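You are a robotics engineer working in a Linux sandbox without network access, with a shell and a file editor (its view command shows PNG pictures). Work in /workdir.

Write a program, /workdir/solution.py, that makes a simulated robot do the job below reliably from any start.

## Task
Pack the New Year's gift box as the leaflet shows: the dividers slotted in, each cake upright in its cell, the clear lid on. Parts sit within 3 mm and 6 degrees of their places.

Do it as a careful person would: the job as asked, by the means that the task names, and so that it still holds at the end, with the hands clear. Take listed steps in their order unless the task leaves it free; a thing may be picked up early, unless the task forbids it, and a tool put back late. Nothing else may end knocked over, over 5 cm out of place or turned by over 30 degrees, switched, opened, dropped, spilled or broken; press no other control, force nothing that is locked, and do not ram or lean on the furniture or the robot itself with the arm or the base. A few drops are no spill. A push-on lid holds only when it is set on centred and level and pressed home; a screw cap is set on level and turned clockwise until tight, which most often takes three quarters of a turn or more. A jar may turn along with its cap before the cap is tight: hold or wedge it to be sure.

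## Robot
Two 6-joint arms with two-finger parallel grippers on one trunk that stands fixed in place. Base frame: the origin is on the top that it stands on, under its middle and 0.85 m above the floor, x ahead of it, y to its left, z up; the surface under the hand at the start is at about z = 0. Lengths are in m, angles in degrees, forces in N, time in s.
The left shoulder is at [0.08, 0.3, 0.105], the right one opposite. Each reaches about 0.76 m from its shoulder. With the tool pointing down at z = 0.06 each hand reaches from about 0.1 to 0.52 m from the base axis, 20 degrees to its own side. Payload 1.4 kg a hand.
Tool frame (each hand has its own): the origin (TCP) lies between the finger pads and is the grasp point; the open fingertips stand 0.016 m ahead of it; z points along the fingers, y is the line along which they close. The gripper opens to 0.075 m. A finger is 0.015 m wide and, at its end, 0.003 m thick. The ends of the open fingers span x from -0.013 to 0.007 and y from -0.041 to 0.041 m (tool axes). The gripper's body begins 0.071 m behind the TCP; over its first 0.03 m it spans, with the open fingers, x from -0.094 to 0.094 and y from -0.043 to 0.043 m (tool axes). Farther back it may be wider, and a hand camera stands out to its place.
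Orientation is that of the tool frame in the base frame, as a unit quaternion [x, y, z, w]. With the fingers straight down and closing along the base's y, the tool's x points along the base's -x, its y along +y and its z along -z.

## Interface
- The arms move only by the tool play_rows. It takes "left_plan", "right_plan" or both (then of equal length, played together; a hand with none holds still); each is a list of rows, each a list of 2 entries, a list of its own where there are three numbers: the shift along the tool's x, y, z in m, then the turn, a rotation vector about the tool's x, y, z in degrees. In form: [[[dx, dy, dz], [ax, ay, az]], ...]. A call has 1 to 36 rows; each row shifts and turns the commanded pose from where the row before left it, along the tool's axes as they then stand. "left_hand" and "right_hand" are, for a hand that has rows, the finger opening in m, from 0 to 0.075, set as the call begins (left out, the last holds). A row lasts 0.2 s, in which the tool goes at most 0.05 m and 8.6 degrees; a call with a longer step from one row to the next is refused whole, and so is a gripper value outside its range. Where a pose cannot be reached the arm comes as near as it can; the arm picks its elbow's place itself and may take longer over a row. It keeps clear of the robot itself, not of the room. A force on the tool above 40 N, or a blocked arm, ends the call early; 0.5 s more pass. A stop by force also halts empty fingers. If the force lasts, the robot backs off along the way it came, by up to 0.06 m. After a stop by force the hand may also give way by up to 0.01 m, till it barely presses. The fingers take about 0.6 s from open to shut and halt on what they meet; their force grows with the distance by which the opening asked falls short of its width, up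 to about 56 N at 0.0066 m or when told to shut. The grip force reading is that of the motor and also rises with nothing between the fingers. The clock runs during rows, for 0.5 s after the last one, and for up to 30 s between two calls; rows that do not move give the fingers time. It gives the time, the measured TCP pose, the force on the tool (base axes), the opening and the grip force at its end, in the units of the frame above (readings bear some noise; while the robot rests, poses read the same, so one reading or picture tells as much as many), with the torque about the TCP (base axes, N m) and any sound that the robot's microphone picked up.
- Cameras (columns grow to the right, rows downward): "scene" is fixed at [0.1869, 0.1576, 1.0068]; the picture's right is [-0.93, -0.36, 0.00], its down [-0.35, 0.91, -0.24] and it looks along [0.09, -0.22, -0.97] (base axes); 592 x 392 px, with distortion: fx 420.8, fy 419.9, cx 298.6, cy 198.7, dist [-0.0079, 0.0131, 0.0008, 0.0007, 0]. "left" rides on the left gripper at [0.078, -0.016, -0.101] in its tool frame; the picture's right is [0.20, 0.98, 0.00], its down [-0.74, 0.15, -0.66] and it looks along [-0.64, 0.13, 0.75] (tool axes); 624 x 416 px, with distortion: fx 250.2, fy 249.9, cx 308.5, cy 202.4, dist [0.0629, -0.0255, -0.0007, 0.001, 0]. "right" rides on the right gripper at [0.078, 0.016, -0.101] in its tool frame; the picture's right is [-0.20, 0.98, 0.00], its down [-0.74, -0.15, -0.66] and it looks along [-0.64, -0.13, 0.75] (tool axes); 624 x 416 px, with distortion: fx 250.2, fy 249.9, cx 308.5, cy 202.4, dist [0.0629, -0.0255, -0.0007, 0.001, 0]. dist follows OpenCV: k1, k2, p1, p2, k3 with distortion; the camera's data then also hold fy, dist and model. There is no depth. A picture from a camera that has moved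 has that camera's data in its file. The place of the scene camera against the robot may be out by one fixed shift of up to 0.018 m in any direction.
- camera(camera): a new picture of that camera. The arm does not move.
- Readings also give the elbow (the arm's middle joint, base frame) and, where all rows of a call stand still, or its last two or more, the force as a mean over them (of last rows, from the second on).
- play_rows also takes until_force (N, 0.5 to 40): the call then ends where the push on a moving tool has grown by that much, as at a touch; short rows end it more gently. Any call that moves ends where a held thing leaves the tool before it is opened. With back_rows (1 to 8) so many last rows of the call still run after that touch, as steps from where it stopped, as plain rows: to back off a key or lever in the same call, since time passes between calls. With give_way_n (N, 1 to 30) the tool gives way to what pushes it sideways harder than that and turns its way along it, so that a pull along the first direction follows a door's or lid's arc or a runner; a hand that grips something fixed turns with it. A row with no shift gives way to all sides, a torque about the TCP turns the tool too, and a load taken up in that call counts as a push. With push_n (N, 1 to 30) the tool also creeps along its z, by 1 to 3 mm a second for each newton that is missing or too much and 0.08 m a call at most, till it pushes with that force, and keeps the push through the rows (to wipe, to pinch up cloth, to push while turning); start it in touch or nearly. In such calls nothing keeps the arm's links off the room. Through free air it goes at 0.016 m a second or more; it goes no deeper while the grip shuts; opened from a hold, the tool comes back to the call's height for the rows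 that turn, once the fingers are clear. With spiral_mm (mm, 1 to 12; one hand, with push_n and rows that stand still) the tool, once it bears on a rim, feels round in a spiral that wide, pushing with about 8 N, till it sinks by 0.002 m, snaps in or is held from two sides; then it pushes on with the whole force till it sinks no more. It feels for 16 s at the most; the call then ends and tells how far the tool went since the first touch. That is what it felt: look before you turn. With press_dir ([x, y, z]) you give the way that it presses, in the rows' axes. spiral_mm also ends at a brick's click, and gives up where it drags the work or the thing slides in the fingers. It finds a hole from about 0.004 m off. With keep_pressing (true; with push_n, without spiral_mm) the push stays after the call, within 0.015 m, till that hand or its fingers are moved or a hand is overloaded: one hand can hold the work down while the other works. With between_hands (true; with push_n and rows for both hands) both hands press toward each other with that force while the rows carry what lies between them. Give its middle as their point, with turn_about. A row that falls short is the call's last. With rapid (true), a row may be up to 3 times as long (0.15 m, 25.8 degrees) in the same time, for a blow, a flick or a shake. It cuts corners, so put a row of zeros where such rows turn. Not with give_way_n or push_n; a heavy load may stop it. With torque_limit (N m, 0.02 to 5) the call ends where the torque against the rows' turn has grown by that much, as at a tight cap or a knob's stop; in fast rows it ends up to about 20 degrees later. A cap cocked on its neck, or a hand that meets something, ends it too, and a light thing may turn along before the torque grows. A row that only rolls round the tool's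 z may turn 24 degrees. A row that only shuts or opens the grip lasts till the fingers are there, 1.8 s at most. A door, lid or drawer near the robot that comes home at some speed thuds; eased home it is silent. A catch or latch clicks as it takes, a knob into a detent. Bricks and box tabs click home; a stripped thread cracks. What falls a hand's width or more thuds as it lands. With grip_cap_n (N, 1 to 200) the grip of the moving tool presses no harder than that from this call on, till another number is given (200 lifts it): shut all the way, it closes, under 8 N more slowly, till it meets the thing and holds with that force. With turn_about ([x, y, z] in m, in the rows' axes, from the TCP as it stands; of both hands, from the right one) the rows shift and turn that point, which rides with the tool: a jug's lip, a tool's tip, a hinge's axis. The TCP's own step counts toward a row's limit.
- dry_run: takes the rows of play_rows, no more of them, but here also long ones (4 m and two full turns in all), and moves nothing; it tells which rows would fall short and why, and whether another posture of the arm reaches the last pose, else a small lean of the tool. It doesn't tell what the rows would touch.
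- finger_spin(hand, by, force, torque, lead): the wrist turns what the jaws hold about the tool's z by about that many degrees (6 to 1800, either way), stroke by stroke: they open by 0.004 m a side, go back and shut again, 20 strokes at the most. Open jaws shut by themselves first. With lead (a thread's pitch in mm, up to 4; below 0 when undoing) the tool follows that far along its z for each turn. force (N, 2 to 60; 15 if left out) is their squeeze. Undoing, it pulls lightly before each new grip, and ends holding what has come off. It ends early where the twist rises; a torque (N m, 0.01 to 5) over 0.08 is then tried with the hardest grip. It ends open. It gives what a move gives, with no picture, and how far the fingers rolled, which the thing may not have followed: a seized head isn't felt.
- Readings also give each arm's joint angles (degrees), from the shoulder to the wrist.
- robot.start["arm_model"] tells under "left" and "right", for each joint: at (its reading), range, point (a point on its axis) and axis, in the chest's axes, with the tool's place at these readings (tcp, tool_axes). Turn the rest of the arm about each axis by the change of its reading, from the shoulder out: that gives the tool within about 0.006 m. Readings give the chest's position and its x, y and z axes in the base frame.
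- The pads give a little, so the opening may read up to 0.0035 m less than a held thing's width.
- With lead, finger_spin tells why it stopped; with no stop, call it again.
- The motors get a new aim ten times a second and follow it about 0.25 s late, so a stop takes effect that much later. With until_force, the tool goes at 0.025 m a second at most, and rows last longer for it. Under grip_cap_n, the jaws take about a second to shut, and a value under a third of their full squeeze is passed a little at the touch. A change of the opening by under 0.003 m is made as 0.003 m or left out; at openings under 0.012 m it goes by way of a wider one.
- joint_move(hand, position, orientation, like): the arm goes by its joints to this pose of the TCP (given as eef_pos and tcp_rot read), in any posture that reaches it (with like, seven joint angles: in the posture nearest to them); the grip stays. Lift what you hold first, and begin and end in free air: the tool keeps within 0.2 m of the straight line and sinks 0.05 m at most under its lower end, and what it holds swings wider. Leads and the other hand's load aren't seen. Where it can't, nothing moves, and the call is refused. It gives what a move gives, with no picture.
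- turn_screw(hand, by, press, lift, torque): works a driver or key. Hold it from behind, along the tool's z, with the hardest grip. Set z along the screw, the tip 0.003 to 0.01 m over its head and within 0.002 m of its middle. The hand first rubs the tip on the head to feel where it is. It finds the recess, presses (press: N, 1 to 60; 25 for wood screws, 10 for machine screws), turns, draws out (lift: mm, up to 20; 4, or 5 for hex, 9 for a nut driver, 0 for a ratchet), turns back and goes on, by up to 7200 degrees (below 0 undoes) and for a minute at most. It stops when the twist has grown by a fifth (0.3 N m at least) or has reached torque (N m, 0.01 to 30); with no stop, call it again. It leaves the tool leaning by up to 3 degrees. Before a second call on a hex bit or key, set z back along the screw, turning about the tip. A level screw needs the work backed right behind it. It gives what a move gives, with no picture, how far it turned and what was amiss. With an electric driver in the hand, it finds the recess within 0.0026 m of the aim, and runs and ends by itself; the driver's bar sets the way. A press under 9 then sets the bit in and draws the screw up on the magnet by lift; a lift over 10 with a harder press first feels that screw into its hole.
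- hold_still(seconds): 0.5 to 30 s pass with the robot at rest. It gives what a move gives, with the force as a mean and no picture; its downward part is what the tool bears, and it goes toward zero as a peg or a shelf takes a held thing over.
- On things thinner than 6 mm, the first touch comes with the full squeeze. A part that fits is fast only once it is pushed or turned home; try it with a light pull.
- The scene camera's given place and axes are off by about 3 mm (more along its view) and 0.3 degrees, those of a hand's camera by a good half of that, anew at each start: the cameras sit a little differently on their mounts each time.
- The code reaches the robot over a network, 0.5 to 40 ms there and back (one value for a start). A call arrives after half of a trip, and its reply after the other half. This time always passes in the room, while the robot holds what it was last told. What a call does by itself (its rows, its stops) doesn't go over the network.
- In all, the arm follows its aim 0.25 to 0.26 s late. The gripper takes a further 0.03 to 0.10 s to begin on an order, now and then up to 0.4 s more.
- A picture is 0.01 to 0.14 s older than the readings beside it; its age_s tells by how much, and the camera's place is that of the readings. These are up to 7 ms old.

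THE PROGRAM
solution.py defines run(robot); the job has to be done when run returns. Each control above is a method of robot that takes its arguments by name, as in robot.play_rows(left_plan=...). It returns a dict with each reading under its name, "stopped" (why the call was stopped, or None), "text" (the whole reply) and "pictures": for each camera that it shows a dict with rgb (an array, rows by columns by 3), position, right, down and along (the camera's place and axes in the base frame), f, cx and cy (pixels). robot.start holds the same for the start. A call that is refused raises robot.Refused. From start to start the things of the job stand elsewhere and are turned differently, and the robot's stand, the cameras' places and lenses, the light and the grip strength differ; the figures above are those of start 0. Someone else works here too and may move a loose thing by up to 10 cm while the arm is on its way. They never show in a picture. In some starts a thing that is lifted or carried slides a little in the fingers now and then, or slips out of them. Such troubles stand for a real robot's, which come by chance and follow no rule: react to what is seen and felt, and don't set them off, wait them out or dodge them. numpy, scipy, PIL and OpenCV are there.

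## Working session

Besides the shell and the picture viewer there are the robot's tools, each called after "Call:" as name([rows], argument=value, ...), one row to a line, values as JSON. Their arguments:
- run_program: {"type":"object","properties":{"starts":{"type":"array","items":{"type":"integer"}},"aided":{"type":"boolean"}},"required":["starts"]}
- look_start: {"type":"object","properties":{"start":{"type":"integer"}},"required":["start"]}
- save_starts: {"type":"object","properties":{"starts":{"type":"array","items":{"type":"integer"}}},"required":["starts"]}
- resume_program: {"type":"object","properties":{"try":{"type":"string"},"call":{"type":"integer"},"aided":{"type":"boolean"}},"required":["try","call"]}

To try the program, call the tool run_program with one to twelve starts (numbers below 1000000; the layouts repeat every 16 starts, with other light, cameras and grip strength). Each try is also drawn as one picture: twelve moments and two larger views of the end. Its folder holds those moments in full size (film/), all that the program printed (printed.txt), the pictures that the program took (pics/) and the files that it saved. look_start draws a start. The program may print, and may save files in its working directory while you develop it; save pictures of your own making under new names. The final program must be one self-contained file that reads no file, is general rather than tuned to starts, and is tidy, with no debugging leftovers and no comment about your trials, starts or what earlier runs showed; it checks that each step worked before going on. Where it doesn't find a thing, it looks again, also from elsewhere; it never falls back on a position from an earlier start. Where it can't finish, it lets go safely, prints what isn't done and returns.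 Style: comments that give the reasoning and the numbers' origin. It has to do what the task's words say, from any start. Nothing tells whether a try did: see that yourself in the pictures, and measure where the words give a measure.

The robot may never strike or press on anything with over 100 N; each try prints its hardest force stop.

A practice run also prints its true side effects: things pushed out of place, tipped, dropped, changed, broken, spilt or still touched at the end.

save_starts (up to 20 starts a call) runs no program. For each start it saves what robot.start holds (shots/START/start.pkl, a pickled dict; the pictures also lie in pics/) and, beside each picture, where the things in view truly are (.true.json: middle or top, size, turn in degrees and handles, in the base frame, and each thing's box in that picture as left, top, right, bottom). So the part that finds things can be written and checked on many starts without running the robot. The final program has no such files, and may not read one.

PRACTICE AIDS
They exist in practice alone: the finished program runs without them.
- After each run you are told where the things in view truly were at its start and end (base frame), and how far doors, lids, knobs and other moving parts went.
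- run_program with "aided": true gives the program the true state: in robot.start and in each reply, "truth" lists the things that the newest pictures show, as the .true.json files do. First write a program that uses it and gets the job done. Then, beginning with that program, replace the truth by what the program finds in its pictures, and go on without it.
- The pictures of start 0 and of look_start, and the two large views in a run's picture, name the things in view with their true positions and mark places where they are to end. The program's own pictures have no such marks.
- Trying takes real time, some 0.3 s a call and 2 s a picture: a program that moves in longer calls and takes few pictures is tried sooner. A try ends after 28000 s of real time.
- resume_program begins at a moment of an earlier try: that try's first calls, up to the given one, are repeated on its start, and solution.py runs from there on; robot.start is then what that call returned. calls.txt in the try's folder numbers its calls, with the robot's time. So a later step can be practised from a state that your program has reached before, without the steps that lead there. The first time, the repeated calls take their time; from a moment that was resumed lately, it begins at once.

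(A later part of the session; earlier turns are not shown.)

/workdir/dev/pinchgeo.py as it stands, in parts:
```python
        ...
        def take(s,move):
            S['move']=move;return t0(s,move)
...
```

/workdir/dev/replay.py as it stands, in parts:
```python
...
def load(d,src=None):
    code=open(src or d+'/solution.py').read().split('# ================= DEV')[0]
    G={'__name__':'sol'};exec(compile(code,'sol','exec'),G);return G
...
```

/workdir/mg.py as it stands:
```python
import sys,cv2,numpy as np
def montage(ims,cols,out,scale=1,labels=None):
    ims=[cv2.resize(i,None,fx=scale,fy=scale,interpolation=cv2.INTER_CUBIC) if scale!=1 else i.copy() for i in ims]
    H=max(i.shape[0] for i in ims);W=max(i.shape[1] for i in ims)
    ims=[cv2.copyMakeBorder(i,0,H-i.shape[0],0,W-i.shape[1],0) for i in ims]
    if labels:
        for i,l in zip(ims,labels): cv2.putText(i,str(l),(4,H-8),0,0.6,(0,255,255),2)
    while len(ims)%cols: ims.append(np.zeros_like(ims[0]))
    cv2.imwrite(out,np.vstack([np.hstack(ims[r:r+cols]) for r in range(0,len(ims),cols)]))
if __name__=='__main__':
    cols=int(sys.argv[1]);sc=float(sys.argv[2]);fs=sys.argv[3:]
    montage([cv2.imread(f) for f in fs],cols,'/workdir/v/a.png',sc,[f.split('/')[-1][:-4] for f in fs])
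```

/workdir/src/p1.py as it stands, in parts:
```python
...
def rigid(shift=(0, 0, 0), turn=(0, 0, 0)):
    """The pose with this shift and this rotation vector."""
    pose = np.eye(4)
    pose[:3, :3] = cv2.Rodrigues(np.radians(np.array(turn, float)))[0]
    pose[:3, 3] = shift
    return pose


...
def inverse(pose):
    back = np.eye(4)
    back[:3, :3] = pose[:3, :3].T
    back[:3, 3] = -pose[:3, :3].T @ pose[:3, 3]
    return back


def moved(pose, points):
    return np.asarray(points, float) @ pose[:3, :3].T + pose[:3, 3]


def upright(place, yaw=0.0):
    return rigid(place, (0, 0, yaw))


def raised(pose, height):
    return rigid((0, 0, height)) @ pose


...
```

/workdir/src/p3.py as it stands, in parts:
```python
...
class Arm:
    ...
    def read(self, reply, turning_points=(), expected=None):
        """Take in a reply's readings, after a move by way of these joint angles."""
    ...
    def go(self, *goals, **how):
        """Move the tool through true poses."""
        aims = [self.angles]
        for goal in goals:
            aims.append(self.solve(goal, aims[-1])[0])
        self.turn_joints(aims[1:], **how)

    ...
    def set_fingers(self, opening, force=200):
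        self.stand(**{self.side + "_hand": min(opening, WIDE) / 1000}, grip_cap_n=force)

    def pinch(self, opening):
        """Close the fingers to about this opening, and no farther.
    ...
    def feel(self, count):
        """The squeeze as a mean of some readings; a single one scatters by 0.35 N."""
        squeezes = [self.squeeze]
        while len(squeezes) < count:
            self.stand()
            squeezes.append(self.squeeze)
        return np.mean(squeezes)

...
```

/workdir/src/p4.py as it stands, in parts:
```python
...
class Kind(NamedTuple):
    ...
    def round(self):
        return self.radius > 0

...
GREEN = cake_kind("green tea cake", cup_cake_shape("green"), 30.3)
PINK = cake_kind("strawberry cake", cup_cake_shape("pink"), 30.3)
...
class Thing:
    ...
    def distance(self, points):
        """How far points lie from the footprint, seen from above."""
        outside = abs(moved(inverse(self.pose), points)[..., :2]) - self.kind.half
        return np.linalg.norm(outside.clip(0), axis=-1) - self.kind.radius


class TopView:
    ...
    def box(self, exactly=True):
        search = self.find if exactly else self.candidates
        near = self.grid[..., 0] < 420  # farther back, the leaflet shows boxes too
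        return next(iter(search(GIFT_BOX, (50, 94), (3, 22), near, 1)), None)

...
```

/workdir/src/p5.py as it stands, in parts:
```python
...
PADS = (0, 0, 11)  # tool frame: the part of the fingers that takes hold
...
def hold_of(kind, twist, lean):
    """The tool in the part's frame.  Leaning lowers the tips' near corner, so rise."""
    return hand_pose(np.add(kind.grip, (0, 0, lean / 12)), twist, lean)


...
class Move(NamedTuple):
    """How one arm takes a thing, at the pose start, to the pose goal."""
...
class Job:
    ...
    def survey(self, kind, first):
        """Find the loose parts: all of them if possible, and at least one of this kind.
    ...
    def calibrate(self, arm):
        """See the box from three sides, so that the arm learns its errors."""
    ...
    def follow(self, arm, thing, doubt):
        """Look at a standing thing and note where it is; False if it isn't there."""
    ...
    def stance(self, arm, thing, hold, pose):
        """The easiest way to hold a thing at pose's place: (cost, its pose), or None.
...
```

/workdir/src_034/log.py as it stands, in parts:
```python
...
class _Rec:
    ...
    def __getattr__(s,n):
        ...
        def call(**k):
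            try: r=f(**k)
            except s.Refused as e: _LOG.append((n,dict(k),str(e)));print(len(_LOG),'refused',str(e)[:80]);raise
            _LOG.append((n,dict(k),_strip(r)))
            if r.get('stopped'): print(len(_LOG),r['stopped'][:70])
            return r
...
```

```bash
cd /workdir && (python3 dev/pinchgeo.py 033 032 > /tmp/pg.out 2>&1 &) ; cp /tmp/pinch.pkl /tmp/pinch1.pkl; python3 - <<'EOF'
import pickle,numpy as np
np.set_printoptions(precision=1,suppress=True,linewidth=200)
A=pickle.load(open('/tmp/pinch1.pkl','rb'))
for a in sorted(A,key=lambda a:(a['kind']=='c',a['lean'])):
    if a['lean']>10 or a['lost'] or not a['ok']:
        print(a['run'][:3],a['run'][9:].ljust(4),a['n'],a['kind'],'lean %.0f'%a['lean'],a['pads'],'OK' if a['ok'] else 'NO','LOST' if a['lost'] else '',' '.join('%.1f/%.1f'%q for q in a['seq'] if q[1]>0.25)[:80],'| %.1f'%np.median(a['later'] or [0]))
print(np.histogram([a['lean'] for a in A],[-5,4,12,20,28,40])[0])
EOF
```

```text
034 201  380 s lean 15 [-1.3  0.4 33.3] OK  30.9/1.2 30.9/1.7 | 1.4
034 212  353 s lean 15 [-0.7  0.1 33.1] OK  30.5/0.3 29.7/0.8 29.7/1.0 29.0/1.6 29.0/1.9 | 1.6
034 211  374 s lean 16 [-1.7 -0.2 34.8] OK  30.8/2.0 30.8/1.3 | 1.2
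044 1141 137 g lean 16 [-0.4 -0.1 33. ] OK  30.4/1.8 30.4/1.9 | 1.7
034 210  347 s lean 16 [-1.5  0.2 34.2] OK  30.3/1.6 30.3/1.9 | 1.6
044 210  208 s lean 16 [-0.6 -0.6 33.6] OK  30.3/0.5 30.3/1.7 29.6/1.3 29.6/1.9 | 1.9
044 212  133 g lean 16 [ 0.4 -0.4 33.8] OK  30.2/1.0 30.2/1.2 29.6/1.4 29.6/1.5 | 1.9
034 212  145 g lean 16 [-0.9  0.1 34.3] OK  30.2/0.7 30.2/0.9 29.7/1.8 29.7/2.2 | 1.8
034 210  217 s lean 16 [-0.3 -0.3 34.3] OK  30.3/0.9 30.3/1.4 29.6/1.9 29.6/2.0 | 1.8
034 209  446 g lean 16 [-0.4  1.6 34.4] OK  30.4/1.9 30.4/2.0 | 1.9
044 210  308 s lean 16 [ 0.1  0.  34. ] OK  30.3/2.1 30.3/1.2 | 1.5
034 205  234 s lean 16 [ 0.3  0.6 34.9] OK  30.2/0.9 30.2/1.7 | 1.1
034 207  360 s lean 16 [ 1.   0.5 32.9] OK  30.4/2.2 30.4/2.2 | 2.2
034 211  200 s lean 16 [-0.1 -0.1 34.3] OK  30.2/1.2 30.2/1.3 | 1.0
044 212  326 s lean 16 [ 0.3  0.6 34.6] OK  29.5/3.0 29.5/3.0 | 3.0
034 204  129 g lean 16 [-0.3  1.2 34.7] OK  31.1/1.4 31.1/1.2 | 1.2
034 211  136 g lean 16 [-0.2  0.5 33.7] OK  30.2/1.6 30.2/1.1 | 1.7
034 204  191 s lean 16 [-0.5 -1.  34.5] OK  30.7/0.9 30.7/0.6 30.0/1.5 30.0/1.3 | 1.3
034 209  331 s lean 16 [-0.4  0.3 34.1] OK  30.4/1.6 30.4/2.0 | 1.6
034 208  405 g lean 16 [-0.1 -0.5 33.6] OK  30.4/1.5 30.4/1.5 | 1.5
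034 210  648 g lean 16 [-0.   0.9 34.7] OK  30.3/1.6 30.3/1.9 | 1.7
044 1083 359 s lean 16 [ 0.4 -0.2 33.4] OK  30.2/1.6 30.2/1.6 | 1.6
034 201  162 g lean 16 [-0.7  0.2 33.9] OK  30.4/1.9 30.4/2.8 | 1.7
034 209  217 s lean 16 [-0.6  0.3 34.1] OK  30.1/0.7 30.4/1.1 29.7/2.1 29.7/2.0 | 1.9
044 1141 309 s lean 16 [ 0.9 -0.7 33.6] OK  30.4/1.5 30.4/1.5 | 1.8
044 202  329 s lean 16 [ 0.3  0.1 33.8] OK  30.7/1.5 30.7/1.8 30.7/1.6 | 1.6
034 209  149 g lean 16 [-0.8  0.3 34.4] OK  30.4/2.1 30.4/1.2 | 1.6
034 205  162 g lean 16 [ 0.  -1.5 34.7] OK  30.2/1.4 30.2/1.7 | 1.8
044 210  138 g lean 16 [ 0.8  1.  35. ] OK  30.3/1.5 30.3/1.5 | 1.6
034 208  137 g lean 16 [ 0.   0.3 34.9] OK  30.4/1.6 30.4/1.4 | 1.6
034 210  143 g lean 16 [ 1.3  1.2 34.8] OK  30.3/1.6 30.3/1.9 | 1.3
034 205  370 s lean 16 [ 0.9 -0.1 33.8] OK  30.2/1.4 30.2/1.3 | 1.1
034 204  404 g lean 16 [ 1.1 -0.1 34.2] OK  30.7/0.8 30.7/0.6 30.0/1.9 30.0/1.6 | 1.6
034 207  216 s lean 24 [-1.2 -0.2 34.1] OK  30.8/1.4 30.8/0.9 30.1/1.6 30.1/1.5 | 1.8
034 201  237 s lean 24 [-0.3 -0.8 35.1] OK  30.8/0.4 30.8/1.1 30.1/1.8 30.1/1.2 | 1.4
044 202  220 s lean 24 [ 0.3 -0.1 35.6] OK  30.2/1.5 30.2/1.7 | 1.3
044 1083 241 s lean 24 [-0.6 -0.2 35.5] OK  30.2/1.3 30.2/1.0 29.4/1.6 29.4/2.1 | 1.8
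034 208  330 s lean 24 [ 0.6  0.1 35.3] OK  30.8/0.4 30.8/0.5 30.0/1.2 30.0/1.6 | 1.3
034 212  209 s lean 24 [ 0.   0.3 36.1] OK  30.2/1.1 30.2/1.4 | 1.1
034 205  463 g lean 24 [ 0.8 -0.5 34.9] OK  30.2/1.4 30.2/1.8 | 1.6
044 212  224 s lean 24 [ 0.3 -0.  34. ] OK  30.8/0.8 30.8/0.7 30.1/1.5 30.1/1.8 | 1.6
034 203  209 s lean 24 [-0.4  0.2 35.9] OK  30.0/0.9 30.0/1.3 29.4/1.7 29.4/2.0 | 1.8
034 211  450 g lean 24 [ 0.7 -0.  35.6] OK  30.9/1.5 30.9/1.1 | 1.5
034 206  216 s lean 24 [ 0.1 -0.  35.8] OK  30.0/1.2 30.0/0.6 29.3/1.4 29.3/1.0 28.1/2.9 28.1/3.2 | 3.0
044 210  378 g lean 25 [ 1.5 -0.7 35.5] OK  30.9/1.4 30.9/1.2 | 1.2
044 1083 731 g lean 31 [-3.   0.2 30.5] OK  30.2/1.9 30.2/1.8 | 1.7
034 212  437 g lean 32 [-0.5 -0.3 34.8] OK  30.2/2.1 30.2/2.0 | 1.9
034 203  399 g lean 32 [-0.1 -0.4 35.2] OK  30.4/1.9 30.4/1.3 | 1.9
044 1141 201 s lean 32 [-0.7 -0.2 34.7] OK  30.1/1.2 30.1/0.9 29.4/1.4 29.4/1.1 | 1.5
044 1038 216 s lean 32 [-0.8  0.2 34.5] OK  30.0/1.0 30.0/0.9 32.2/0.4 29.2/1.7 29.2/1.8 | 1.7
044 1141 375 g lean 32 [-0.3 -0.3 35.2] OK  30.4/1.9 30.4/1.3 | 1.4
044 202  406 g lean 32 [ 0.4 -0.2 37. ] OK  30.2/1.7 30.2/1.3 | 1.6
044 1083 689 g lean 32 [ 0.7 -0.3 35.5] NO  30.2/1.4 30.2/1.1 29.4/0.4 29.4/0.8 28.6/1.0 28.6/0.9 28.6/0.8 27.8/0.8 27.8/1.4 | 0.0
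034 207  444 g lean 32 [-0.2 -1.2 35.8] OK  30.2/1.8 30.2/0.9 | 1.3
044 1083 552 g lean 32 [-0.5 -0.4 35.8] NO  30.0/1.0 30.0/0.9 29.4/1.1 29.4/0.5 28.4/0.5 28.4/0.5 28.4/0.8 27.5/0.8 27.5/0.5 | 0.0
044 212  402 g lean 32 [-0.2 -1.3 34.4] OK  30.4/2.2 30.4/1.9 | 2.2
034 206  402 g lean 32 [ 0.6 -0.2 36.7] OK  30.0/1.0 30.0/1.0 29.6/2.2 29.6/1.7 | 1.6
044 1038 422 g lean 32 [ 0.3 -0.6 35.9] OK  30.7/1.2 30.7/0.6 30.0/1.9 30.0/1.1 | 1.6
044 1083 502 g lean 32 [ 0.4  0.5 36.6] NO  30.2/1.0 30.2/1.4 29.4/1.5 29.4/1.3 28.9/1.3 28.9/0.9 28.9/1.7 28.1/1.7 28.1/0.7 | 0.0
034 204  330 s lean 32 [ 0.6 -0.7 36.9] OK  30.3/1.2 30.3/1.0 29.6/2.1 29.6/2.1 | 1.8
044 1083 427 g lean 32 [ 0.  -1.1 36.9] NO  30.2/0.8 30.2/0.5 29.4/1.5 29.4/0.8 | 0.0
034 201  509 g lean 32 [ 1.4  0.4 36.6] OK  30.4/2.2 30.4/1.6 | 1.6
044 1083 604 g lean 32 [ 1.2 -0.6 40.6] NO  28.9/0.4 28.1/0.6 28.1/1.1 27.3/0.5 27.3/1.5 26.5/0.4 26.2/0.6 25.4/1.1 25.7/0.9 | 0.0
044 1083 463 g lean 32 [ 1.5  0.  36.6] OK LOST 31.1/0.7 31.1/0.5 30.2/1.5 30.2/0.9 29.4/0.6 29.4/1.0 28.6/0.4 27.8/1.1 27.8/1.3 | 0.0
044 1083 650 g lean 32 [ 2.9  1.4 37.7] NO  30.8/0.9 30.0/1.7 30.0/1.4 28.9/0.4 29.2/1.4 28.1/0.7 27.3/0.6 27.3/0.8 27.3/0.6 | 0.0
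034 210  293 c lean 16 [-1.2 -0.  34.3] OK  28.7/1.1 28.7/1.0 28.4/3.0 28.4/3.3 | 3.1
044 1038 376 c lean 16 [ 0.5  0.1 33.4] OK  34.0/0.3 28.5/2.6 28.5/3.0 | 2.7
034 203  174 c lean 16 [-0.4 -0.2 34.3] OK  29.0/0.9 28.7/2.6 28.7/2.3 | 3.1
034 205  302 c lean 16 [-0.3  0.8 35.2] OK  28.1/1.5 28.1/2.0 | 1.6
034 211  265 c lean 16 [ 0.5 -0.7 33.5] OK  29.0/0.5 29.0/0.4 28.6/2.9 28.6/3.1 | 2.9
044 1038 180 c lean 16 [-0.3 -0.9 33.7] OK  29.6/0.4 29.6/0.8 28.9/2.2 28.9/2.5 | 2.7
034 212  178 c lean 16 [ 1.3  0.2 34.9] OK  28.9/1.7 28.9/1.0 | 1.4
034 206  170 c lean 16 [-0.1 -0.3 33.9] OK  29.3/1.2 29.3/1.2 28.9/2.9 28.9/3.3 | 3.1
044 1141 166 c lean 16 [ 0.4  0.2 34. ] OK  29.2/1.2 29.2/1.0 28.8/2.7 28.8/3.5 | 3.2
044 210  279 c lean 16 [-0.1  0.1 33. ] OK  29.1/1.9 29.1/1.7 | 1.6
044 212  166 c lean 16 [ 1.3  0.4 35.5] OK  29.0/1.3 29.0/1.8 | 1.6
034 201  200 c lean 16 [ 0.5 -0.4 33.8] OK  29.3/1.5 29.3/1.4 | 1.2
034 207  179 c lean 16 [ 0.2 -0.3 33.9] OK  29.3/1.5 29.3/0.9 28.8/2.8 28.8/3.3 | 3.2
034 203  356 c lean 16 [-0.   0.5 33.1] OK  28.1/2.4 28.1/2.6 | 2.6
034 208  294 c lean 16 [ 0.1  0.8 33.8] OK  28.5/2.5 28.5/2.5 | 2.1
034 209  289 c lean 16 [ 0.4 -1.2 34.8] OK  28.3/2.7 28.3/2.0 | 2.1
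034 206  366 c lean 16 [ 0.5  0.1 34.5] OK  28.5/1.9 28.5/2.4 | 2.2
034 207  392 c lean 16 [ 0.5 -0.5 34.4] OK  28.4/1.9 28.4/1.5 | 2.1
034 204  269 c lean 16 [ 0.5  0.3 35.8] OK  28.5/1.7 28.5/2.0 | 2.0
044 1083 203 c lean 16 [ 0.9  0.1 34.3] OK  28.9/2.3 28.9/2.0 | 1.7
034 209  184 c lean 24 [ 0.7 -1.1 34.1] OK  29.2/0.9 29.2/1.0 29.0/2.5 29.0/3.6 | 3.2
044 210  345 c lean 24 [ 1.2  0.8 34.4] OK  28.6/2.9 28.6/2.3 | 2.6
034 204  158 c lean 24 [ 0.6 -0.8 34.5] OK  29.2/0.6 29.2/0.7 28.5/3.0 28.5/2.7 | 2.8
034 210  176 c lean 24 [-0.6  0.7 34.7] OK  29.1/1.0 29.1/0.5 28.7/2.8 28.7/2.7 | 2.9
034 209  380 c lean 24 [-0.3 -0.7 34.4] OK  28.3/1.8 28.3/2.2 | 1.8
034 211  169 c lean 24 [-0.8  0.4 34.3] OK  29.3/1.1 29.3/1.3 | 1.1
044 202  180 c lean 24 [-0.9 -0.4 34.7] OK  29.1/0.9 28.6/2.3 28.6/2.7 | 2.8
044 202  362 c lean 24 [ 1.  -0.5 33.8] OK  29.0/0.3 29.0/0.3 28.3/3.1 28.3/2.9 | 2.8
044 210  173 c lean 24 [-0.2  0.5 35. ] OK  29.1/0.7 29.1/0.5 28.7/2.5 28.7/3.0 | 2.8
034 208  255 c lean 24 [-0.2  0.5 34.8] OK  28.9/1.6 28.9/2.0 | 1.6
044 1083 393 c lean 24 [-0.7 -0.6 34.7] OK  28.4/1.5 28.4/2.0 | 1.6
034 201  455 c lean 24 [ 0.9  0.2 35.3] OK  28.4/2.0 28.4/1.9 | 2.1
034 205  414 c lean 24 [ 0.5  0.4 35.7] OK  28.3/0.5 28.3/1.1 27.8/4.0 27.8/3.7 | 3.4
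034 212  395 c lean 24 [-0.2  0.6 34.9] OK  29.0/0.3 28.5/2.0 28.5/3.1 | 2.2
044 1141 338 c lean 24 [ 0.2 -0.3 36. ] OK  28.3/1.4 28.3/0.6 27.8/3.8 27.8/3.6 | 3.4
034 205  191 c lean 24 [ 0.8 -0.4 34.8] OK  29.0/0.3 29.0/0.6 28.6/2.6 28.6/2.5 | 2.7
044 212  365 c lean 24 [ 0.8  0.2 35. ] OK  29.5/0.3 28.7/0.4 28.7/0.6 28.3/2.8 28.3/3.1 | 3.1
034 210  496 c lean 24 [ 1.6  0.4 35.1] OK  28.4/2.7 28.4/2.4 | 2.2
034 206  253 c lean 32 [-0.4 -0.4 34.7] OK  28.9/0.3 28.9/0.9 28.5/3.2 28.5/2.9 | 3.0
034 207  251 c lean 32 [ 0.1 -0.3 34.4] OK  29.0/0.6 29.0/0.6 28.6/3.2 28.6/2.9 | 3.0
044 210  244 c lean 32 [-0.4 -0.9 35.9] OK  28.7/1.5 28.7/1.3 | 1.4
034 205  265 c lean 32 [-0.9  0.6 37. ] OK  28.3/1.4 28.3/1.2 | 1.2
034 204  365 c lean 32 [-0.4  0.1 35.2] OK  28.1/1.2 28.1/0.9 27.8/3.4 27.8/3.5 | 3.4
034 211  229 c lean 32 [ 0.5  0.  34.6] OK  29.3/1.1 29.3/0.7 28.7/3.2 28.7/3.0 | 2.8
034 203  244 c lean 32 [-0.4 -0.6 35. ] OK  29.0/0.3 29.0/0.5 28.4/2.6 28.4/2.7 | 3.0
044 1038 253 c lean 32 [-0.3 -0.2 35.9] OK  28.5/2.1 28.5/2.2 | 2.4
044 1141 234 c lean 32 [-0.   0.4 35.8] OK  28.8/0.7 28.3/3.4 28.3/2.6 | 2.9
044 212  257 c lean 32 [-0.3 -0.3 35.2] OK  29.1/0.3 28.5/2.0 28.5/3.0 | 2.8
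034 204  230 c lean 32 [ 0.  -0.6 36.3] OK  28.1/1.6 28.1/1.1 | 1.4
034 201  272 c lean 32 [ 1.7  0.2 36.2] OK  29.0/0.7 28.6/2.4 28.6/2.4 | 2.1
034 212  238 c lean 32 [-0.4 -0.  35.7] OK  29.0/0.5 29.0/0.4 28.5/2.4 28.5/2.6 | 2.3
034 208  363 c lean 32 [ 0.1 -0.7 34.8] OK  28.1/1.2 28.1/1.3 | 1.4
034 210  252 c lean 32 [-0.3 -0.1 36.6] OK  28.7/0.6 28.2/2.9 28.2/3.1 | 3.0
044 202  251 c lean 32 [ 0.8 -0.  35. ] OK  28.8/1.0 28.8/0.8 28.5/3.8 28.5/3.0 | 3.4
034 211  410 c lean 32 [-0. -1. 37.] OK  27.2/1.6 27.2/2.5 | 2.2
034 209  252 c lean 32 [-0.   0.1 36.6] OK  28.8/0.7 28.8/1.1 28.3/3.0 28.3/2.9 | 3.0
044 1083 277 c lean 32 [ 0.8  0.2 35.8] OK  28.4/2.4 28.4/2.5 | 2.1
[ 5 19 53 30 39]
```

```bash
cd /workdir && pkill -f pinchgeo; cat build.sh; cat dev/hook_back.py | head -40; V=1 python3 dev/replay.py 044_start1083 544 552 | grep " go " | cut -c1-200
```

```text
#!/bin/sh
# build.sh [final | HOOK]
cd /workdir/src; cat p1.py p2.py p3.py p4.py p5.py > ../solution.py
[ -f "../dev/hook_$1.py" ] && cat "../dev/hook_$1.py" >> ../solution.py
[ "$1" = final ] || cat log.py >> ../solution.py; python3 -m py_compile ../solution.py

_FAIL={0:6,2:6,5:6,12:6}
def _mk(name):
    f=getattr(Job,name)
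    def w(s,arm,goal):
        k=len(s.packed)
        if _FAIL.get(k):
            _FAIL[k]-=1;s.carry(arm,raised(goal,45 if k==12 else 34));return False
        return f(s,arm,goal)
    setattr(Job,name,w)
for _n in('slot_in','set_in','cover'): _mk(_n)
544 go r z56 miss [1.9 -1.4 1.7 0.2 0.4 0.2] q [29 42 66 41 89 -3.] t708
546 go r z57 miss [3.5 -0.7 4.2 0.1 0.5 0 ] q [30 42 66 41 89 -3.] t709
548 go r z57 miss [5 -0.5 3.6 0 1 0.1] q [30 42 66 42 88 -3.] t710
550 go r z58 miss [1.7 -0.4 1.2 0 0.1 0 ] q [30 42 66 41 88 -3.] t711
552 go r z58 miss [0.4 -0.4 -0.4 0 0.1 0 ] q [30 42 65 42 88 -3.] t713
```

```bash
cd /workdir && cp -r src src_044 && cat > dev/hook_pinch.py <<'EOF'


def run(robot):
    job=Job(robot);job.survey(GREEN,0)
    res={}
    def close(s,arm,kind):
        th=res['thing'];P=arm.pose
        yaw=np.degrees(np.arctan2(-P[0,1],P[1,1]));F0=upright(th.place,yaw);F=inverse(F0)@P
        out=[]
        for o in(30.3,29.3,28.3,27.3):
            arm.pinch(o);out.append('%.1f/%.1f'%(arm.opening,arm.feel(3)))
        arm.set_fingers(50);s.follow(arm,th,5)
        print(res['tag'],moved(F,PADS).round(1),*out,'moved',moved(inverse(F0),th.place).round(1))
        return True
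    Job.close_on=close
    things=[t for t in job.loose if t.kind in(GREEN,PINK)]
    best=[]
    for arm in job.arms:
        for t in things:
            st=job.stance(arm,t,hold_of(t.kind,0,32),t.pose)
            if st and moved(inverse(job.box.pose),t.place)[0]<200: best.append((st[0]-min(o.distance(t.place) for o in job.loose if o is not t)/20,arm,t))
    _,arm,t=min(best,key=lambda b:b[0]);job.calibrate(arm);res['thing']=t
    for dz in(0,2,-1.5):
        for dx in(0,3,-2,6):
            hold=rigid((dx,0,dz))@hold_of(t.kind,0,32);res['tag']=(dx,dz)
            st=job.stance(arm,t,hold,t.pose)
            if not st: print('no stance');continue
            job.take(Move(0,arm,t,hold,st[1],st[1]));job.load=None
            arm.go(raised(arm.pose,30),pace=10)
EOF
./build.sh pinch
```

```text
(no output)
```

Call:
run_program(starts=[1083,1141], aided=true)

```text
start 1083: the program ran to its end; ended at 300 s after 342 calls; force stops 0; side effects: gb cake0 broken; picture: runs/045_start1083/film.png
truly, at the start (base frame, m): long divider middle [0.47, -0.089, 0.025], turned -87.0 degrees; short divider middle [0.438, -0.091, 0.025], turned -87.0 degrees; short divider middle [0.406, -0.093, 0.025], turned -87.0 degrees; short divider middle [0.374, -0.095, 0.025], turned -87.0 degrees; green tea cake middle [0.24, 0.173, 0.03], turned 3.0 degrees; canele middle [0.364, 0.244, 0.03], turned 3.0 degrees; strawberry cake middle [0.522, -0.121, 0.03], turned 3.0 degrees; canele middle [0.3, 0.24, 0.03], turned 3.0 degrees; canele middle [0.368, 0.181, 0.03], turned 3.0 degrees; strawberry cake middle [0.236, 0.236, 0.03], turned 3.0 degrees; canele middle [0.304, 0.177, 0.03], turned 3.0 degrees; green tea cake middle [0.517, -0.042, 0.03],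 turned 3.0 degrees; gift box lid middle [0.478, 0.151, 0.044], turned -87.0 degrees; shop scale tare button middle [0.369, 0.38, 0.064], slid to -0.0 (shut 0.0, open 0.002); rusk pouch middle [0.373, -0.296, 0.011], turned -89.0 degrees; rusk pouch middle [0.38, -0.41, 0.011], turned -84.0 degrees
truly, at the end (base frame, m): short divider middle [0.406, -0.093, 0.025], turned -87.0 degrees; short divider middle [0.374, -0.095, 0.025], turned -87.0 degrees; green tea cake middle [0.253, 0.204, 0.03], turned 18.0 degrees; canele middle [0.364, 0.244, 0.03], turned 3.0 degrees; canele middle [0.3, 0.24, 0.03], turned 3.0 degrees; canele middle [0.368, 0.181, 0.03], turned 3.0 degrees; strawberry cake middle [0.237, 0.237, 0.03], turned 4.0 degrees; canele middle [0.304, 0.177, 0.03], turned 3.0 degrees; gift box lid middle [0.478, 0.151, 0.044], turned -87.0 degrees; shop scale tare button middle [0.369, 0.38, 0.064], slid to -0.0 (shut 0.0, open 0.002); gift packing tray middle [0.379, 0.02, 0.011], turned -87.0 degrees; shop scale middle [0.509, 0.449, 0.21], turned -87.0 degrees; gift box middle [0.289, -0.085, 0.025], turned -87.0 degrees; ticket drawer middle [0.101, 0.474, -0.124], slid to 0.0 (shut 0.0, open 0.36); unpriced strudel tray middle [0.242, 0.723, 0.022], turned -85.0 degrees; sample drawer middle [0.134, -0.08, -0.124], slid to 0.0 (shut 0.0, open 0.36)
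truly, parts that move: shop scale tare button slides from 0 (shut) to 2 (open) mm: -0 at the start, -0 to -0 on the way, -0 at the end; ticket drawer slides from 0 (shut) to 360 (open) mm: 0 at the start, 0 to 0 on the way, 0 at the end; sample drawer slides from 0 (shut) to 360 (open) mm: 0 at the start, 0 to 0 on the way, 0 at the end
29 stopped in row 1 (right hand): the held thing left the tool; the comma
34 stopped in row 1 (right hand): the held thing left the tool; the comma
43 stopped in row 1 (right hand): the held thing left the tool; the comma
44 stopped in row 1 (right hand): the held thing left the tool; the comma
(0, 0) [ 0.  -0.1 34.9] 30.2/1.5 29.7/1.7 29.7/1.8 27.0/5.5 moved [ 1.6 -0.7 -1.1]
73 stopped in row 1 (right hand): the held thing left the tool; the comma
74 stopped in row 1 (right hand): the held thing left the tool; the comma
(3, 0) [ 2.7 -0.7 35.5] 30.2/1.5 29.7/2.0 29.7/1.8 27.0/5.4 moved [ 2.3 -0.9  0.5]
110 stopped in row 1 (right hand): the held thing left the tool; the comma
111 stopped in row 1 (right hand): the held thing left the tool; the comma
(-2, 0) [-3.1 -0.  34.2] 30.0/1.6 29.4/2.0 28.9/2.6 28.1/3.7 moved [ 1.4  0.5 -0.7]
138 stopped in row 1 (right hand): the held thing left the tool; the comma
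143 stopped in row 1 (right hand): the held thing left the tool; the comma
(6, 0) [ 5.5  0.2 34.8] 30.2/1.4 29.7/1.6 27.3/5.0 28.1/3.7 moved [1.2 0.1 0.1]
(0, 2) [-0.1 -0.3 37.6] 30.2/0.8 29.4/1.3 28.4/0.1 27.3/0.1 moved [ 6.  -0.2 -0.6]
(3, 2) [ 2.9 -0.  37. ] 30.2/1.6 29.7/1.2 28.6/0.1 27.8/0.0 moved [9.3 0.  0.1]
(-2, 2) [-1.3 -0.1 38.2] 30.8/0.1 30.0/0.8 27.8/0.0 27.0/0.0 moved [9.3 1.5 0.1]
260 stopped in row 1 (right hand): the held thing left the tool; the comma
265 stopped in row 1 (right hand): the held thing left the tool; the comma
269 stopped in row 1 (right hand): the held thing left the tool; the comma
(6, 2) [ 5.7 -0.1 36.7] 30.2/2.0 29.7/1.7 27.5/5.2 27.0/6.5 moved [ 1.4 -0.4  0.4]
285 stopped in row 1 (right hand): the held thing left the tool; the comma
290 stopped in row 1 (right hand): the held thing left the tool; the comma
295 stopped in row 1 (right hand): the held thing left the tool; the comma
299 stopped in row 1 (right hand): the held thing left the tool; the comma
300 stopped in row 1 (right hand): the held thing left the tool; the comma
(0, -1.5) [ 1.3 -0.8 34.4] 30.2/1.2 29.7/1.9 28.6/3.1 27.3/0.2 moved [ 3.5 -3.  -2. ]
308 take no 0
(-2, -1.5) [-1.5 -0.2 33.2] 30.0/0.1 28.9/0.1 28.1/0.1 27.3/0.8 moved [0. 0. 0.]
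340 take no 0

start 1141: the program ran to its end; ended at 343 s after 408 calls; force stops 0; side effects: none; picture: runs/045_start1141/film.png
truly, at the start (base frame, m): long divider middle [0.477, -0.09, 0.025], turned -86.0 degrees; short divider middle [0.445, -0.092, 0.025], turned -86.0 degrees; short divider middle [0.413, -0.095, 0.025], turned -86.0 degrees; short divider middle [0.381, -0.097, 0.025], turned -86.0 degrees; green tea cake middle [0.244, 0.17, 0.03], turned 4.0 degrees; canele middle [0.367, 0.242, 0.03], turned 4.0 degrees; strawberry cake middle [0.529, -0.122, 0.03], turned 4.0 degrees; canele middle [0.303, 0.237, 0.03], turned 4.0 degrees; canele middle [0.372, 0.179, 0.03], turned 4.0 degrees; strawberry cake middle [0.239, 0.233, 0.03], turned 4.0 degrees; canele middle [0.308, 0.175, 0.03], turned 4.0 degrees; green tea cake middle [0.523, -0.042, 0.03], turned 4.0 degrees; gift box lid middle [0.482, 0.151, 0.044], turned -86.0 degrees; shop scale tare button middle [0.371, 0.379, 0.064], slid to -0.0 (shut 0.0, open 0.002); rusk pouch middle [0.382, -0.297, 0.011], turned -88.0 degrees; rusk pouch middle [0.39, -0.412, 0.011], turned -83.0 degrees
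truly, at the end (base frame, m): long divider middle [0.477, -0.09, 0.025], turned -86.0 degrees; short divider middle [0.445, -0.092, 0.025], turned -86.0 degrees; short divider middle [0.413, -0.095, 0.025], turned -86.0 degrees; short divider middle [0.381, -0.097, 0.025], turned -86.0 degrees; green tea cake middle [0.251, 0.197, 0.03], turned 7.0 degrees; canele middle [0.367, 0.242, 0.03], turned 4.0 degrees; strawberry cake middle [0.529, -0.122, 0.03], turned 4.0 degrees; canele middle [0.303, 0.237, 0.03], turned 4.0 degrees; canele middle [0.372, 0.179, 0.03], turned 4.0 degrees; strawberry cake middle [0.239, 0.233, 0.03], turned 4.0 degrees; canele middle [0.308, 0.175, 0.03], turned 4.0 degrees; green tea cake middle [0.523, -0.042, 0.03], turned 4.0 degrees; gift box lid middle [0.482, 0.151, 0.044], turned -86.0 degrees; shop scale tare button middle [0.371, 0.379, 0.064], slid to -0.0 (shut 0.0, open 0.002); gift packing tray middle [0.385, 0.019, 0.011], turned -86.0 degrees; gift box middle [0.296, -0.088, 0.025], turned -86.0 degrees
truly, parts that move: shop scale tare button slides from 0 (shut) to 2 (open) mm: -0 at the start, -0 to -0 on the way, -0 at the end
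comma
(3, 0) [ 3.8  0.4 37. ] 30.8/1.1 29.9/1.5 28.5/2.5 26.5/5.6 moved [1.3 0.2 0.1]
(-2, 0) [-2.   0.1 36.2] 30.1/1.0 29.2/1.3 28.3/0.0 27.4/0.1 moved [7.1 0.4 0.8]
123 stopped in row 1 (right hand): the held thing left the tool; the comma
128 stopped in row 1 (right hand): the held thing left the tool; the comma
132 stopped in row 1 (right hand): the held thing left the tool; the comma
133 stopped in row 1 (right hand): the held thing left the tool; the comma
(6, 0) [ 6.   0.3 35.3] 30.4/1.6 29.7/1.7 27.4/4.7 26.9/5.9 moved [0.9 0.7 0.1]
(0, 2) [ 0.5  1.2 38.8] 29.9/0.8 29.0/0.4 28.3/1.4 27.4/0.0 moved [ 9.9  1.5 -0.2]
186 stopped in row 1 (right hand): the held thing left the tool; the comma
196 stopped in row 1 (right hand): the held thing left the tool; the comma
198 stopped in row 1 (right hand): the held thing left the tool; the comma
(3, 2) [ 3.2 -0.7 37.4] 30.4/1.4 29.7/2.0 29.7/1.5 26.5/4.3 moved [ 2.  -0.9  0.1]
(-2, 2) [-1.8 -0.4 37.8] 30.1/0.3 29.2/0.5 28.3/0.1 27.1/0.0 moved [ 5.9 -0.3  0.7]
(6, 2) [ 6.5 -0.2 38.7] 30.1/0.4 29.2/0.9 28.5/1.9 27.8/1.6 moved [ 0.3 -0.2 -1.5]
274 stopped in row 1 (right hand): the held thing left the tool; the comma
285 stopped in row 1 (right hand): the held thing left the tool; the comma
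290 stopped in row 1 (right hand): the held thing left the tool; the comma
292 stopped in row 1 (right hand): the held thing left the tool; the comma
(0, -1.5) [ 0.1  0.4 32.7] 30.1/1.8 29.7/2.1 27.6/4.6 26.9/5.6 moved [ 0.9  0.7 -0.6]
320 stopped in row 1 (right hand): the held thing left the tool; the comma
325 stopped in row 1 (right hand): the held thing left the tool; the comma
327 stopped in row 1 (right hand): the held thing left the tool; the comma
(3, -1.5) [ 4.1  0.3 35.3] 30.1/1.4 29.7/2.0 27.4/5.0 26.9/5.6 moved [ 0.5  0.8 -0.9]
345 stopped in row 1 (right hand): the held thing left the tool; the comma
351 stopped in row 1 (right hand): the held thing left the tool; the comma
357 stopped in row 1 (right hand): the held thing left the tool; the comma
362 stopped in row 1 (right hand): the held thing left the tool; the comma
364 stopped in row 1 (right hand): the held thing left the tool; the comma
(-2, -1.5) [-2.  -0.3 33.3] 30.1/1.6 29.7/1.9 27.4/4.7 27.1/5.2 moved [ 0.4 -0.2  0. ]
399 stopped in row 1 (right hand): the held thing left the tool; the comma
401 stopped in row 1 (right hand): the held thing left the tool; the comma
(6, -1.5) [ 6.4 -0.1 35.4] 30.1/1.2 29.7/1.7 29.7/2.0 26.9/5.2 moved [ 1.2  0.7 -0.4]
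```

```bash
cd /workdir && ls runs/045_start1083; python3 - <<'EOF'
import pickle,numpy as np
s,log=pickle.load(open('runs/045_start1083/log.pkl','rb'))
for i,(n,k,r) in enumerate(log):
    if not isinstance(r,dict): continue
    if n=='camera':
        T=[t for t in r.get('truth',[]) if 'green' in t['name'] and t['centre'][1]>0]
        if T and i>235: print(i+1,{a:b for a,b in T[0].items() if a not in('name','box','boxes')})
    elif i>250 and r['right_grip_force']>0.5 or r['right_grip_force']>4: print(i+1,k.get('right_hand'),r['right_opening'],r['right_grip_force'],r['right_contact_force'],(r['stopped'] or '')[:200])
EOF
```

```text
calls.txt
film
film.png
log.pkl
pics
printed.txt
solution.py
1 0.0 0.0 37.1 [4.6, -0.5, 3.5] 
3 None 0.0 36.6 [0.2, -0.5, -0.4] 
13 0.0 0.0 40.7 [0.6, 3.6, -4.8] 
44 0.02685 0.027 5.7 [-0.1, 0.5, 0.0] stopped in row 1 (right hand): the held thing left the tool; the commanded pose is now the measured one
45 None 0.027 5.4 [0.1, 0.4, -0.5] 
46 None 0.027 5.4 [0.7, -0.6, 1.1] 
74 0.02685 0.027 5.5 [0.7, 0.3, 0.1] stopped in row 1 (right hand): the held thing left the tool; the commanded pose is now the measured one
75 None 0.027 5.4 [-0.3, -0.5, 0.3] 
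76 None 0.027 5.4 [0.8, 0.1, -0.1] 
138 0.027149999999999997 0.0273 5.3 [-0.6, 0.8, 0.8] stopped in row 1 (right hand): the held thing left the tool; the commanded pose is now the measured one
139 None 0.0273 4.9 [-0.2, 1.1, 0.4] 
140 None 0.0273 4.8 [0.8, -0.3, 0.4] 
145 None 0.0281 4.5 [-0.2, 0.3, -0.3] 
241 {'centre': [0.25, 0.201, 0.03], 'size': [0.033, 0.033, 0.038], 'yaw': 6.0, 'tilt': 0, 'foot_top_z': [0.011, 0.049]}
244 {'centre': [0.25, 0.201, 0.03], 'size': [0.033, 0.033, 0.038], 'yaw': 6.0, 'tilt': 0, 'foot_top_z': [0.011, 0.049]}
246 {'centre': [0.25, 0.201, 0.03], 'size': [0.033, 0.033, 0.038], 'yaw': 6.0, 'tilt': 0, 'foot_top_z': [0.011, 0.049]}
248 {'centre': [0.25, 0.201, 0.03], 'size': [0.033, 0.033, 0.038], 'yaw': 6.0, 'tilt': 0, 'foot_top_z': [0.011, 0.049]}
250 {'centre': [0.25, 0.201, 0.03], 'size': [0.033, 0.033, 0.038], 'yaw': 6.0, 'tilt': 0, 'foot_top_z': [0.011, 0.049]}
252 {'centre': [0.25, 0.201, 0.03], 'size': [0.033, 0.033, 0.038], 'yaw': 6.0, 'tilt': 0, 'foot_top_z': [0.011, 0.049]}
255 0.03085 0.0302 1.9 [-1.0, -2.5, -1.0] 
256 None 0.0302 2.1 [-0.7, -2.9, -1.1] 
257 None 0.0302 1.9 [-0.1, -2.5, -1.1] 
260 0.030049999999999993 0.0297 1.4 [-0.5, -2.5, -1.2] stopped in row 1 (right hand): the held thing left the tool; the commanded pose is now the measured one
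261 None 0.0297 2.1 [0.0, 0.7, 0.2] 
262 None 0.0297 1.7 [1.2, -0.4, 0.7] 
264 0.0313 0.0297 3.7 [0.0, 0.0, 0.4] 
265 0.027649999999999997 0.0275 5.2 [0.5, 1.0, -0.2] stopped in row 1 (right hand): the held thing left the tool; the commanded pose is now the measured one
266 None 0.0275 5.2 [0.2, 0.1, 0.1] 
267 None 0.0275 5.3 [-0.2, 0.1, 0.3] 
269 0.0303 0.0289 2.9 [-0.7, -0.3, -0.6] stopped in row 1 (right hand): the held thing left the tool; the commanded pose is now the measured one
270 0.02685 0.027 6.2 [-0.5, -0.3, -0.5] 
271 None 0.027 6.7 [0.3, 0.7, 0.4] 
272 None 0.027 6.6 [-0.5, 0.4, 0.1] 
274 {'centre': [0.25, 0.202, 0.03], 'size': [0.033, 0.033, 0.038], 'yaw': 8.0, 'tilt': 0, 'foot_top_z': [0.011, 0.049]}
278 {'centre': [0.25, 0.202, 0.03], 'size': [0.033, 0.033, 0.038], 'yaw': 8.0, 'tilt': 0, 'foot_top_z': [0.011, 0.049]}
280 {'centre': [0.25, 0.202, 0.03], 'size': [0.033, 0.033, 0.038], 'yaw': 8.0, 'tilt': 0, 'foot_top_z': [0.011, 0.049]}
282 {'centre': [0.25, 0.202, 0.03], 'size': [0.033, 0.033, 0.038], 'yaw': 8.0, 'tilt': 0, 'foot_top_z': [0.011, 0.049]}
285 0.03085 0.0302 1.2 [-0.7, 1.0, -0.4] stopped in row 1 (right hand): the held thing left the tool; the commanded pose is now the measured one
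286 None 0.0302 1.9 [0.6, 0.0, 0.4] 
287 None 0.0302 0.6 [-0.1, 0.1, -0.3] 
290 0.03035 0.0297 1.8 [0.8, -0.1, 0.7] stopped in row 1 (right hand): the held thing left the tool; the commanded pose is now the measured one
291 None 0.0297 1.8 [-0.8, 0.3, 0.2] 
292 None 0.0297 2.0 [-0.1, 0.1, 0.0] 
294 0.0313 0.0311 1.1 [0.1, -0.1, 0.8] 
295 0.029049999999999996 0.0286 3.4 [0.5, 0.4, 0.0] stopped in row 1 (right hand): the held thing left the tool; the commanded pose is now the measured one
296 None 0.0286 2.9 [0.2, 0.3, -0.4] 
297 None 0.0286 3.0 [0.7, -0.5, -0.4] 
299 0.0303 0.0289 2.7 [0.2, -0.6, 0.3] stopped in row 1 (right hand): the held thing left the tool; the commanded pose is now the measured one
304 {'centre': [0.251, 0.203, 0.03], 'size': [0.033, 0.033, 0.038], 'yaw': 17.0, 'tilt': 0, 'foot_top_z': [0.011, 0.049]}
308 {'centre': [0.251, 0.203, 0.03], 'size': [0.033, 0.033, 0.038], 'yaw': 17.0, 'tilt': 0, 'foot_top_z': [0.011, 0.049]}
311 {'centre': [0.251, 0.203, 0.03], 'size': [0.033, 0.033, 0.038], 'yaw': 17.0, 'tilt': 0, 'foot_top_z': [0.011, 0.049]}
313 {'centre': [0.251, 0.203, 0.03], 'size': [0.033, 0.033, 0.038], 'yaw': 17.0, 'tilt': 0, 'foot_top_z': [0.011, 0.049]}
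315 {'centre': [0.251, 0.203, 0.03], 'size': [0.033, 0.033, 0.038], 'yaw': 17.0, 'tilt': 0, 'foot_top_z': [0.011, 0.049]}
333 0.02795 0.0273 1.1 [-0.2, -1.8, -1.0] 
334 None 0.027 0.6 [0.0, -1.8, -0.7] 
335 None 0.0273 0.8 [-1.5, -1.3, -1.7] 
337 {'centre': [0.253, 0.204, 0.03], 'size': [0.033, 0.033, 0.038], 'yaw': 18.0, 'tilt': 0, 'foot_top_z': [0.011, 0.049]}
340 {'centre': [0.253, 0.204, 0.03], 'size': [0.033, 0.033, 0.038], 'yaw': 18.0, 'tilt': 0, 'foot_top_z': [0.011, 0.049]}
342 {'centre': [0.253, 0.204, 0.03], 'size': [0.033, 0.033, 0.038], 'yaw': 18.0, 'tilt': 0, 'foot_top_z': [0.011, 0.049]}
```

```bash
cd /workdir && python3 - <<'EOF'
s=open('dev/hook_pinch.py').read()
s=s.replace("(30.3,29.3,28.3,27.3)","(30.3,29.3,28.3)")
s=s.replace("""    for dz in(0,2,-1.5):
        for dx in(0,3,-2,6):
            hold=rigid((dx,0,dz))@hold_of(t.kind,0,32);res['tag']=(dx,dz)""","""    for lean,dz,X in((32,2.5,(5,8,11,6.5)),(16,3,(0,6,3,9)),(0,3,(-4,4,0))):
        for dx in X:
            hold=rigid((dx,0,dz))@hold_of(t.kind,0,lean);res['tag']=(lean,dx,dz)""")
s=s.replace("out.append('%.1f/%.1f'%(arm.opening,arm.feel(3)))","f=arm.feel(3);out.append('%.1f/%.1f'%(arm.opening,f))\n            if f>2.2: break")
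open('dev/hook_pinch.py','w').write(s)
s=open('src/log.py').read()
s=s.replace("if r.get('stopped'):","if r.get('stopped') and not ('left the tool' in r['stopped'] and 'grip_cap_n' in k):")
open('src/log.py','w').write(s)
EOF
./build.sh pinch
```

```text
(no output)
```

Call:
run_program(starts=[1083,206], aided=true)

```text
start 1083: the program ran to its end; ended at 119 s after 121 calls; force stops 0; side effects: none; picture: runs/046_start1083/film.png
truly, at the start (base frame, m): long divider middle [0.47, -0.089, 0.025], turned -87.0 degrees; short divider middle [0.438, -0.091, 0.025], turned -87.0 degrees; short divider middle [0.406, -0.093, 0.025], turned -87.0 degrees; short divider middle [0.374, -0.095, 0.025], turned -87.0 degrees; green tea cake middle [0.24, 0.173, 0.03], turned 3.0 degrees; canele middle [0.364, 0.244, 0.03], turned 3.0 degrees; strawberry cake middle [0.522, -0.121, 0.03], turned 3.0 degrees; canele middle [0.3, 0.24, 0.03], turned 3.0 degrees; canele middle [0.368, 0.181, 0.03], turned 3.0 degrees; strawberry cake middle [0.236, 0.236, 0.03], turned 3.0 degrees; canele middle [0.304, 0.177, 0.03], turned 3.0 degrees; green tea cake middle [0.517, -0.042, 0.03], turned 3.0 degrees; gift box lid middle [0.478, 0.151, 0.044], turned -87.0 degrees; shop scale tare button middle [0.369, 0.38, 0.064], slid to -0.0 (shut 0.0, open 0.002); rusk pouch middle [0.373, -0.296, 0.011], turned -89.0 degrees; rusk pouch middle [0.38, -0.41, 0.011], turned -84.0 degrees
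truly, at the end (base frame, m): short divider middle [0.374, -0.095, 0.025], turned -87.0 degrees; green tea cake middle [0.239, 0.173, 0.03], turned 8.0 degrees; canele middle [0.364, 0.244, 0.03], turned 3.0 degrees; canele middle [0.3, 0.24, 0.03], turned 3.0 degrees; canele middle [0.368, 0.181, 0.03], turned 3.0 degrees; strawberry cake middle [0.236, 0.236, 0.03], turned 3.0 degrees; canele middle [0.304, 0.177, 0.03], turned 3.0 degrees; gift box lid middle [0.478, 0.151, 0.044], turned -87.0 degrees; shop scale tare button middle [0.369, 0.38, 0.064], slid to -0.0 (shut 0.0, open 0.002); gift packing tray middle [0.379, 0.02, 0.011], turned -87.0 degrees; gift box middle [0.289, -0.085, 0.025], turned -87.0 degrees; shop scale middle [0.509, 0.449, 0.21], turned -87.0 degrees; ticket drawer middle [0.101, 0.474, -0.124], slid to 0.0 (shut 0.0, open 0.36); sample drawer middle [0.134, -0.08, -0.124], slid to 0.0 (shut 0.0, open 0.36); unpriced strudel tray middle [0.242, 0.723, 0.022], turned -85.0 degrees; gift box leaflet middle [0.64, 0.036, 0.139], turned -87.0 degrees
truly, parts that move: shop scale tare button slides from 0 (shut) to 2 (open) mm: -0 at the start, -0 to -0 on the way, -0 at the end; ticket drawer slides from 0 (shut) to 360 (open) mm: 0 at the start, 0 to 0 on the way, 0 at the end; sample drawer slides from 0 (shut) to 360 (open) mm: 0 at the start, 0 to 0 on the way, 0 at the end
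(32, 5, 2.5) [ 6.2 -0.1 38.9] 30.0/0.4 29.2/0.6 28.4/0.9 moved [-0.8  0.1  0.6]
(32, 8, 2.5) [ 8.5 -0.2 39.5] 30.0/0.0 28.9/0.1 28.1/0.4 moved [0.  0.1 0.4]
(32, 11, 2.5) [11.5 -0.4 39.7] 30.0/0.0 28.9/0.1 28.1/0.2 moved [-0.1 -0.4  0.1]
(32, 6.5, 2.5) [ 7.3 -0.5 38.7] 30.0/0.0 28.9/0.0 28.1/0.7 moved [-1.  -0.1 -0.1]
no stance
no stance
no stance
no stance
no stance
no stance
no stance

start 206: the program ran to its end; ended at 110 s after 116 calls; force stops 0; side effects: none; picture: runs/046_start206/film.png
truly, at the start (base frame, m): long divider middle [0.471, -0.063, 0.025], turned -83.0 degrees; short divider middle [0.439, -0.067, 0.025], turned -83.0 degrees; short divider middle [0.407, -0.071, 0.025], turned -83.0 degrees; short divider middle [0.375, -0.074, 0.025], turned -83.0 degrees; green tea cake middle [0.227, 0.187, 0.03], turned 7.0 degrees; canele middle [0.347, 0.264, 0.03], turned 7.0 degrees; strawberry cake middle [0.524, -0.092, 0.03], turned 7.0 degrees; canele middle [0.283, 0.256, 0.03], turned 7.0 degrees; canele middle [0.354, 0.201, 0.03], turned 7.0 degrees; strawberry cake middle [0.22, 0.249, 0.03], turned 7.0 degrees; canele middle [0.29, 0.194, 0.03], turned 7.0 degrees; green tea cake middle [0.515, -0.013, 0.03], turned 7.0 degrees; gift box lid middle [0.465, 0.178, 0.044], turned -83.0 degrees; rusk pouch middle [0.385, -0.275, 0.011], turned -85.0 degrees; shop scale tare button middle [0.345, 0.4, 0.064], slid to -0.0 (shut 0.0, open 0.002); rusk pouch middle [0.398, -0.388, 0.011], turned -80.0 degrees
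truly, at the end (base frame, m): long divider middle [0.471, -0.063, 0.025], turned -83.0 degrees; short divider middle [0.439, -0.067, 0.025], turned -83.0 degrees; short divider middle [0.407, -0.071, 0.025], turned -83.0 degrees; short divider middle [0.375, -0.074, 0.025], turned -83.0 degrees; green tea cake middle [0.226, 0.187, 0.03], turned 9.0 degrees; canele middle [0.347, 0.264, 0.03], turned 7.0 degrees; strawberry cake middle [0.524, -0.092, 0.03], turned 7.0 degrees; canele middle [0.283, 0.256, 0.03], turned 7.0 degrees; canele middle [0.354, 0.201, 0.03], turned 7.0 degrees; strawberry cake middle [0.245, 0.233, 0.03], turned 5.0 degrees; canele middle [0.29, 0.194, 0.03], turned 7.0 degrees; green tea cake middle [0.515, -0.013, 0.03], turned 7.0 degrees; gift box lid middle [0.465, 0.178, 0.044], turned -83.0 degrees; shop scale tare button middle [0.345, 0.4, 0.064], slid to -0.0 (shut 0.0, open 0.002); gift packing tray middle [0.374, 0.041, 0.011], turned -83.0 degrees; gift box middle [0.29, -0.069, 0.025], turned -83.0 degrees
truly, parts that move: shop scale tare button slides from 0 (shut) to 2 (open) mm: -0 at the start, -0 to -0 on the way, -0 at the end
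(32, 5, 2.5) [ 5.4 -0.5 38.8] 30.0/0.8 29.3/1.3 28.5/1.6 moved [ 0.9 -0.9  0.5]
(32, 8, 2.5) [ 8.7  0.1 36.8] 30.8/0.0 29.6/0.4 28.9/1.0 moved [1.  0.3 0.9]
(32, 11, 2.5) [10.9  0.2 37. ] 30.0/0.0 28.9/0.6 28.1/1.2 moved [ 0.   0.6 -0.5]
(32, 6.5, 2.5) [ 7.5  0.3 38.3] 30.0/0.1 29.3/0.4 28.1/1.1 moved [ 0.1  0.4 -1. ]
no stance
no stance
no stance
no stance
no stance
no stance
no stance
```

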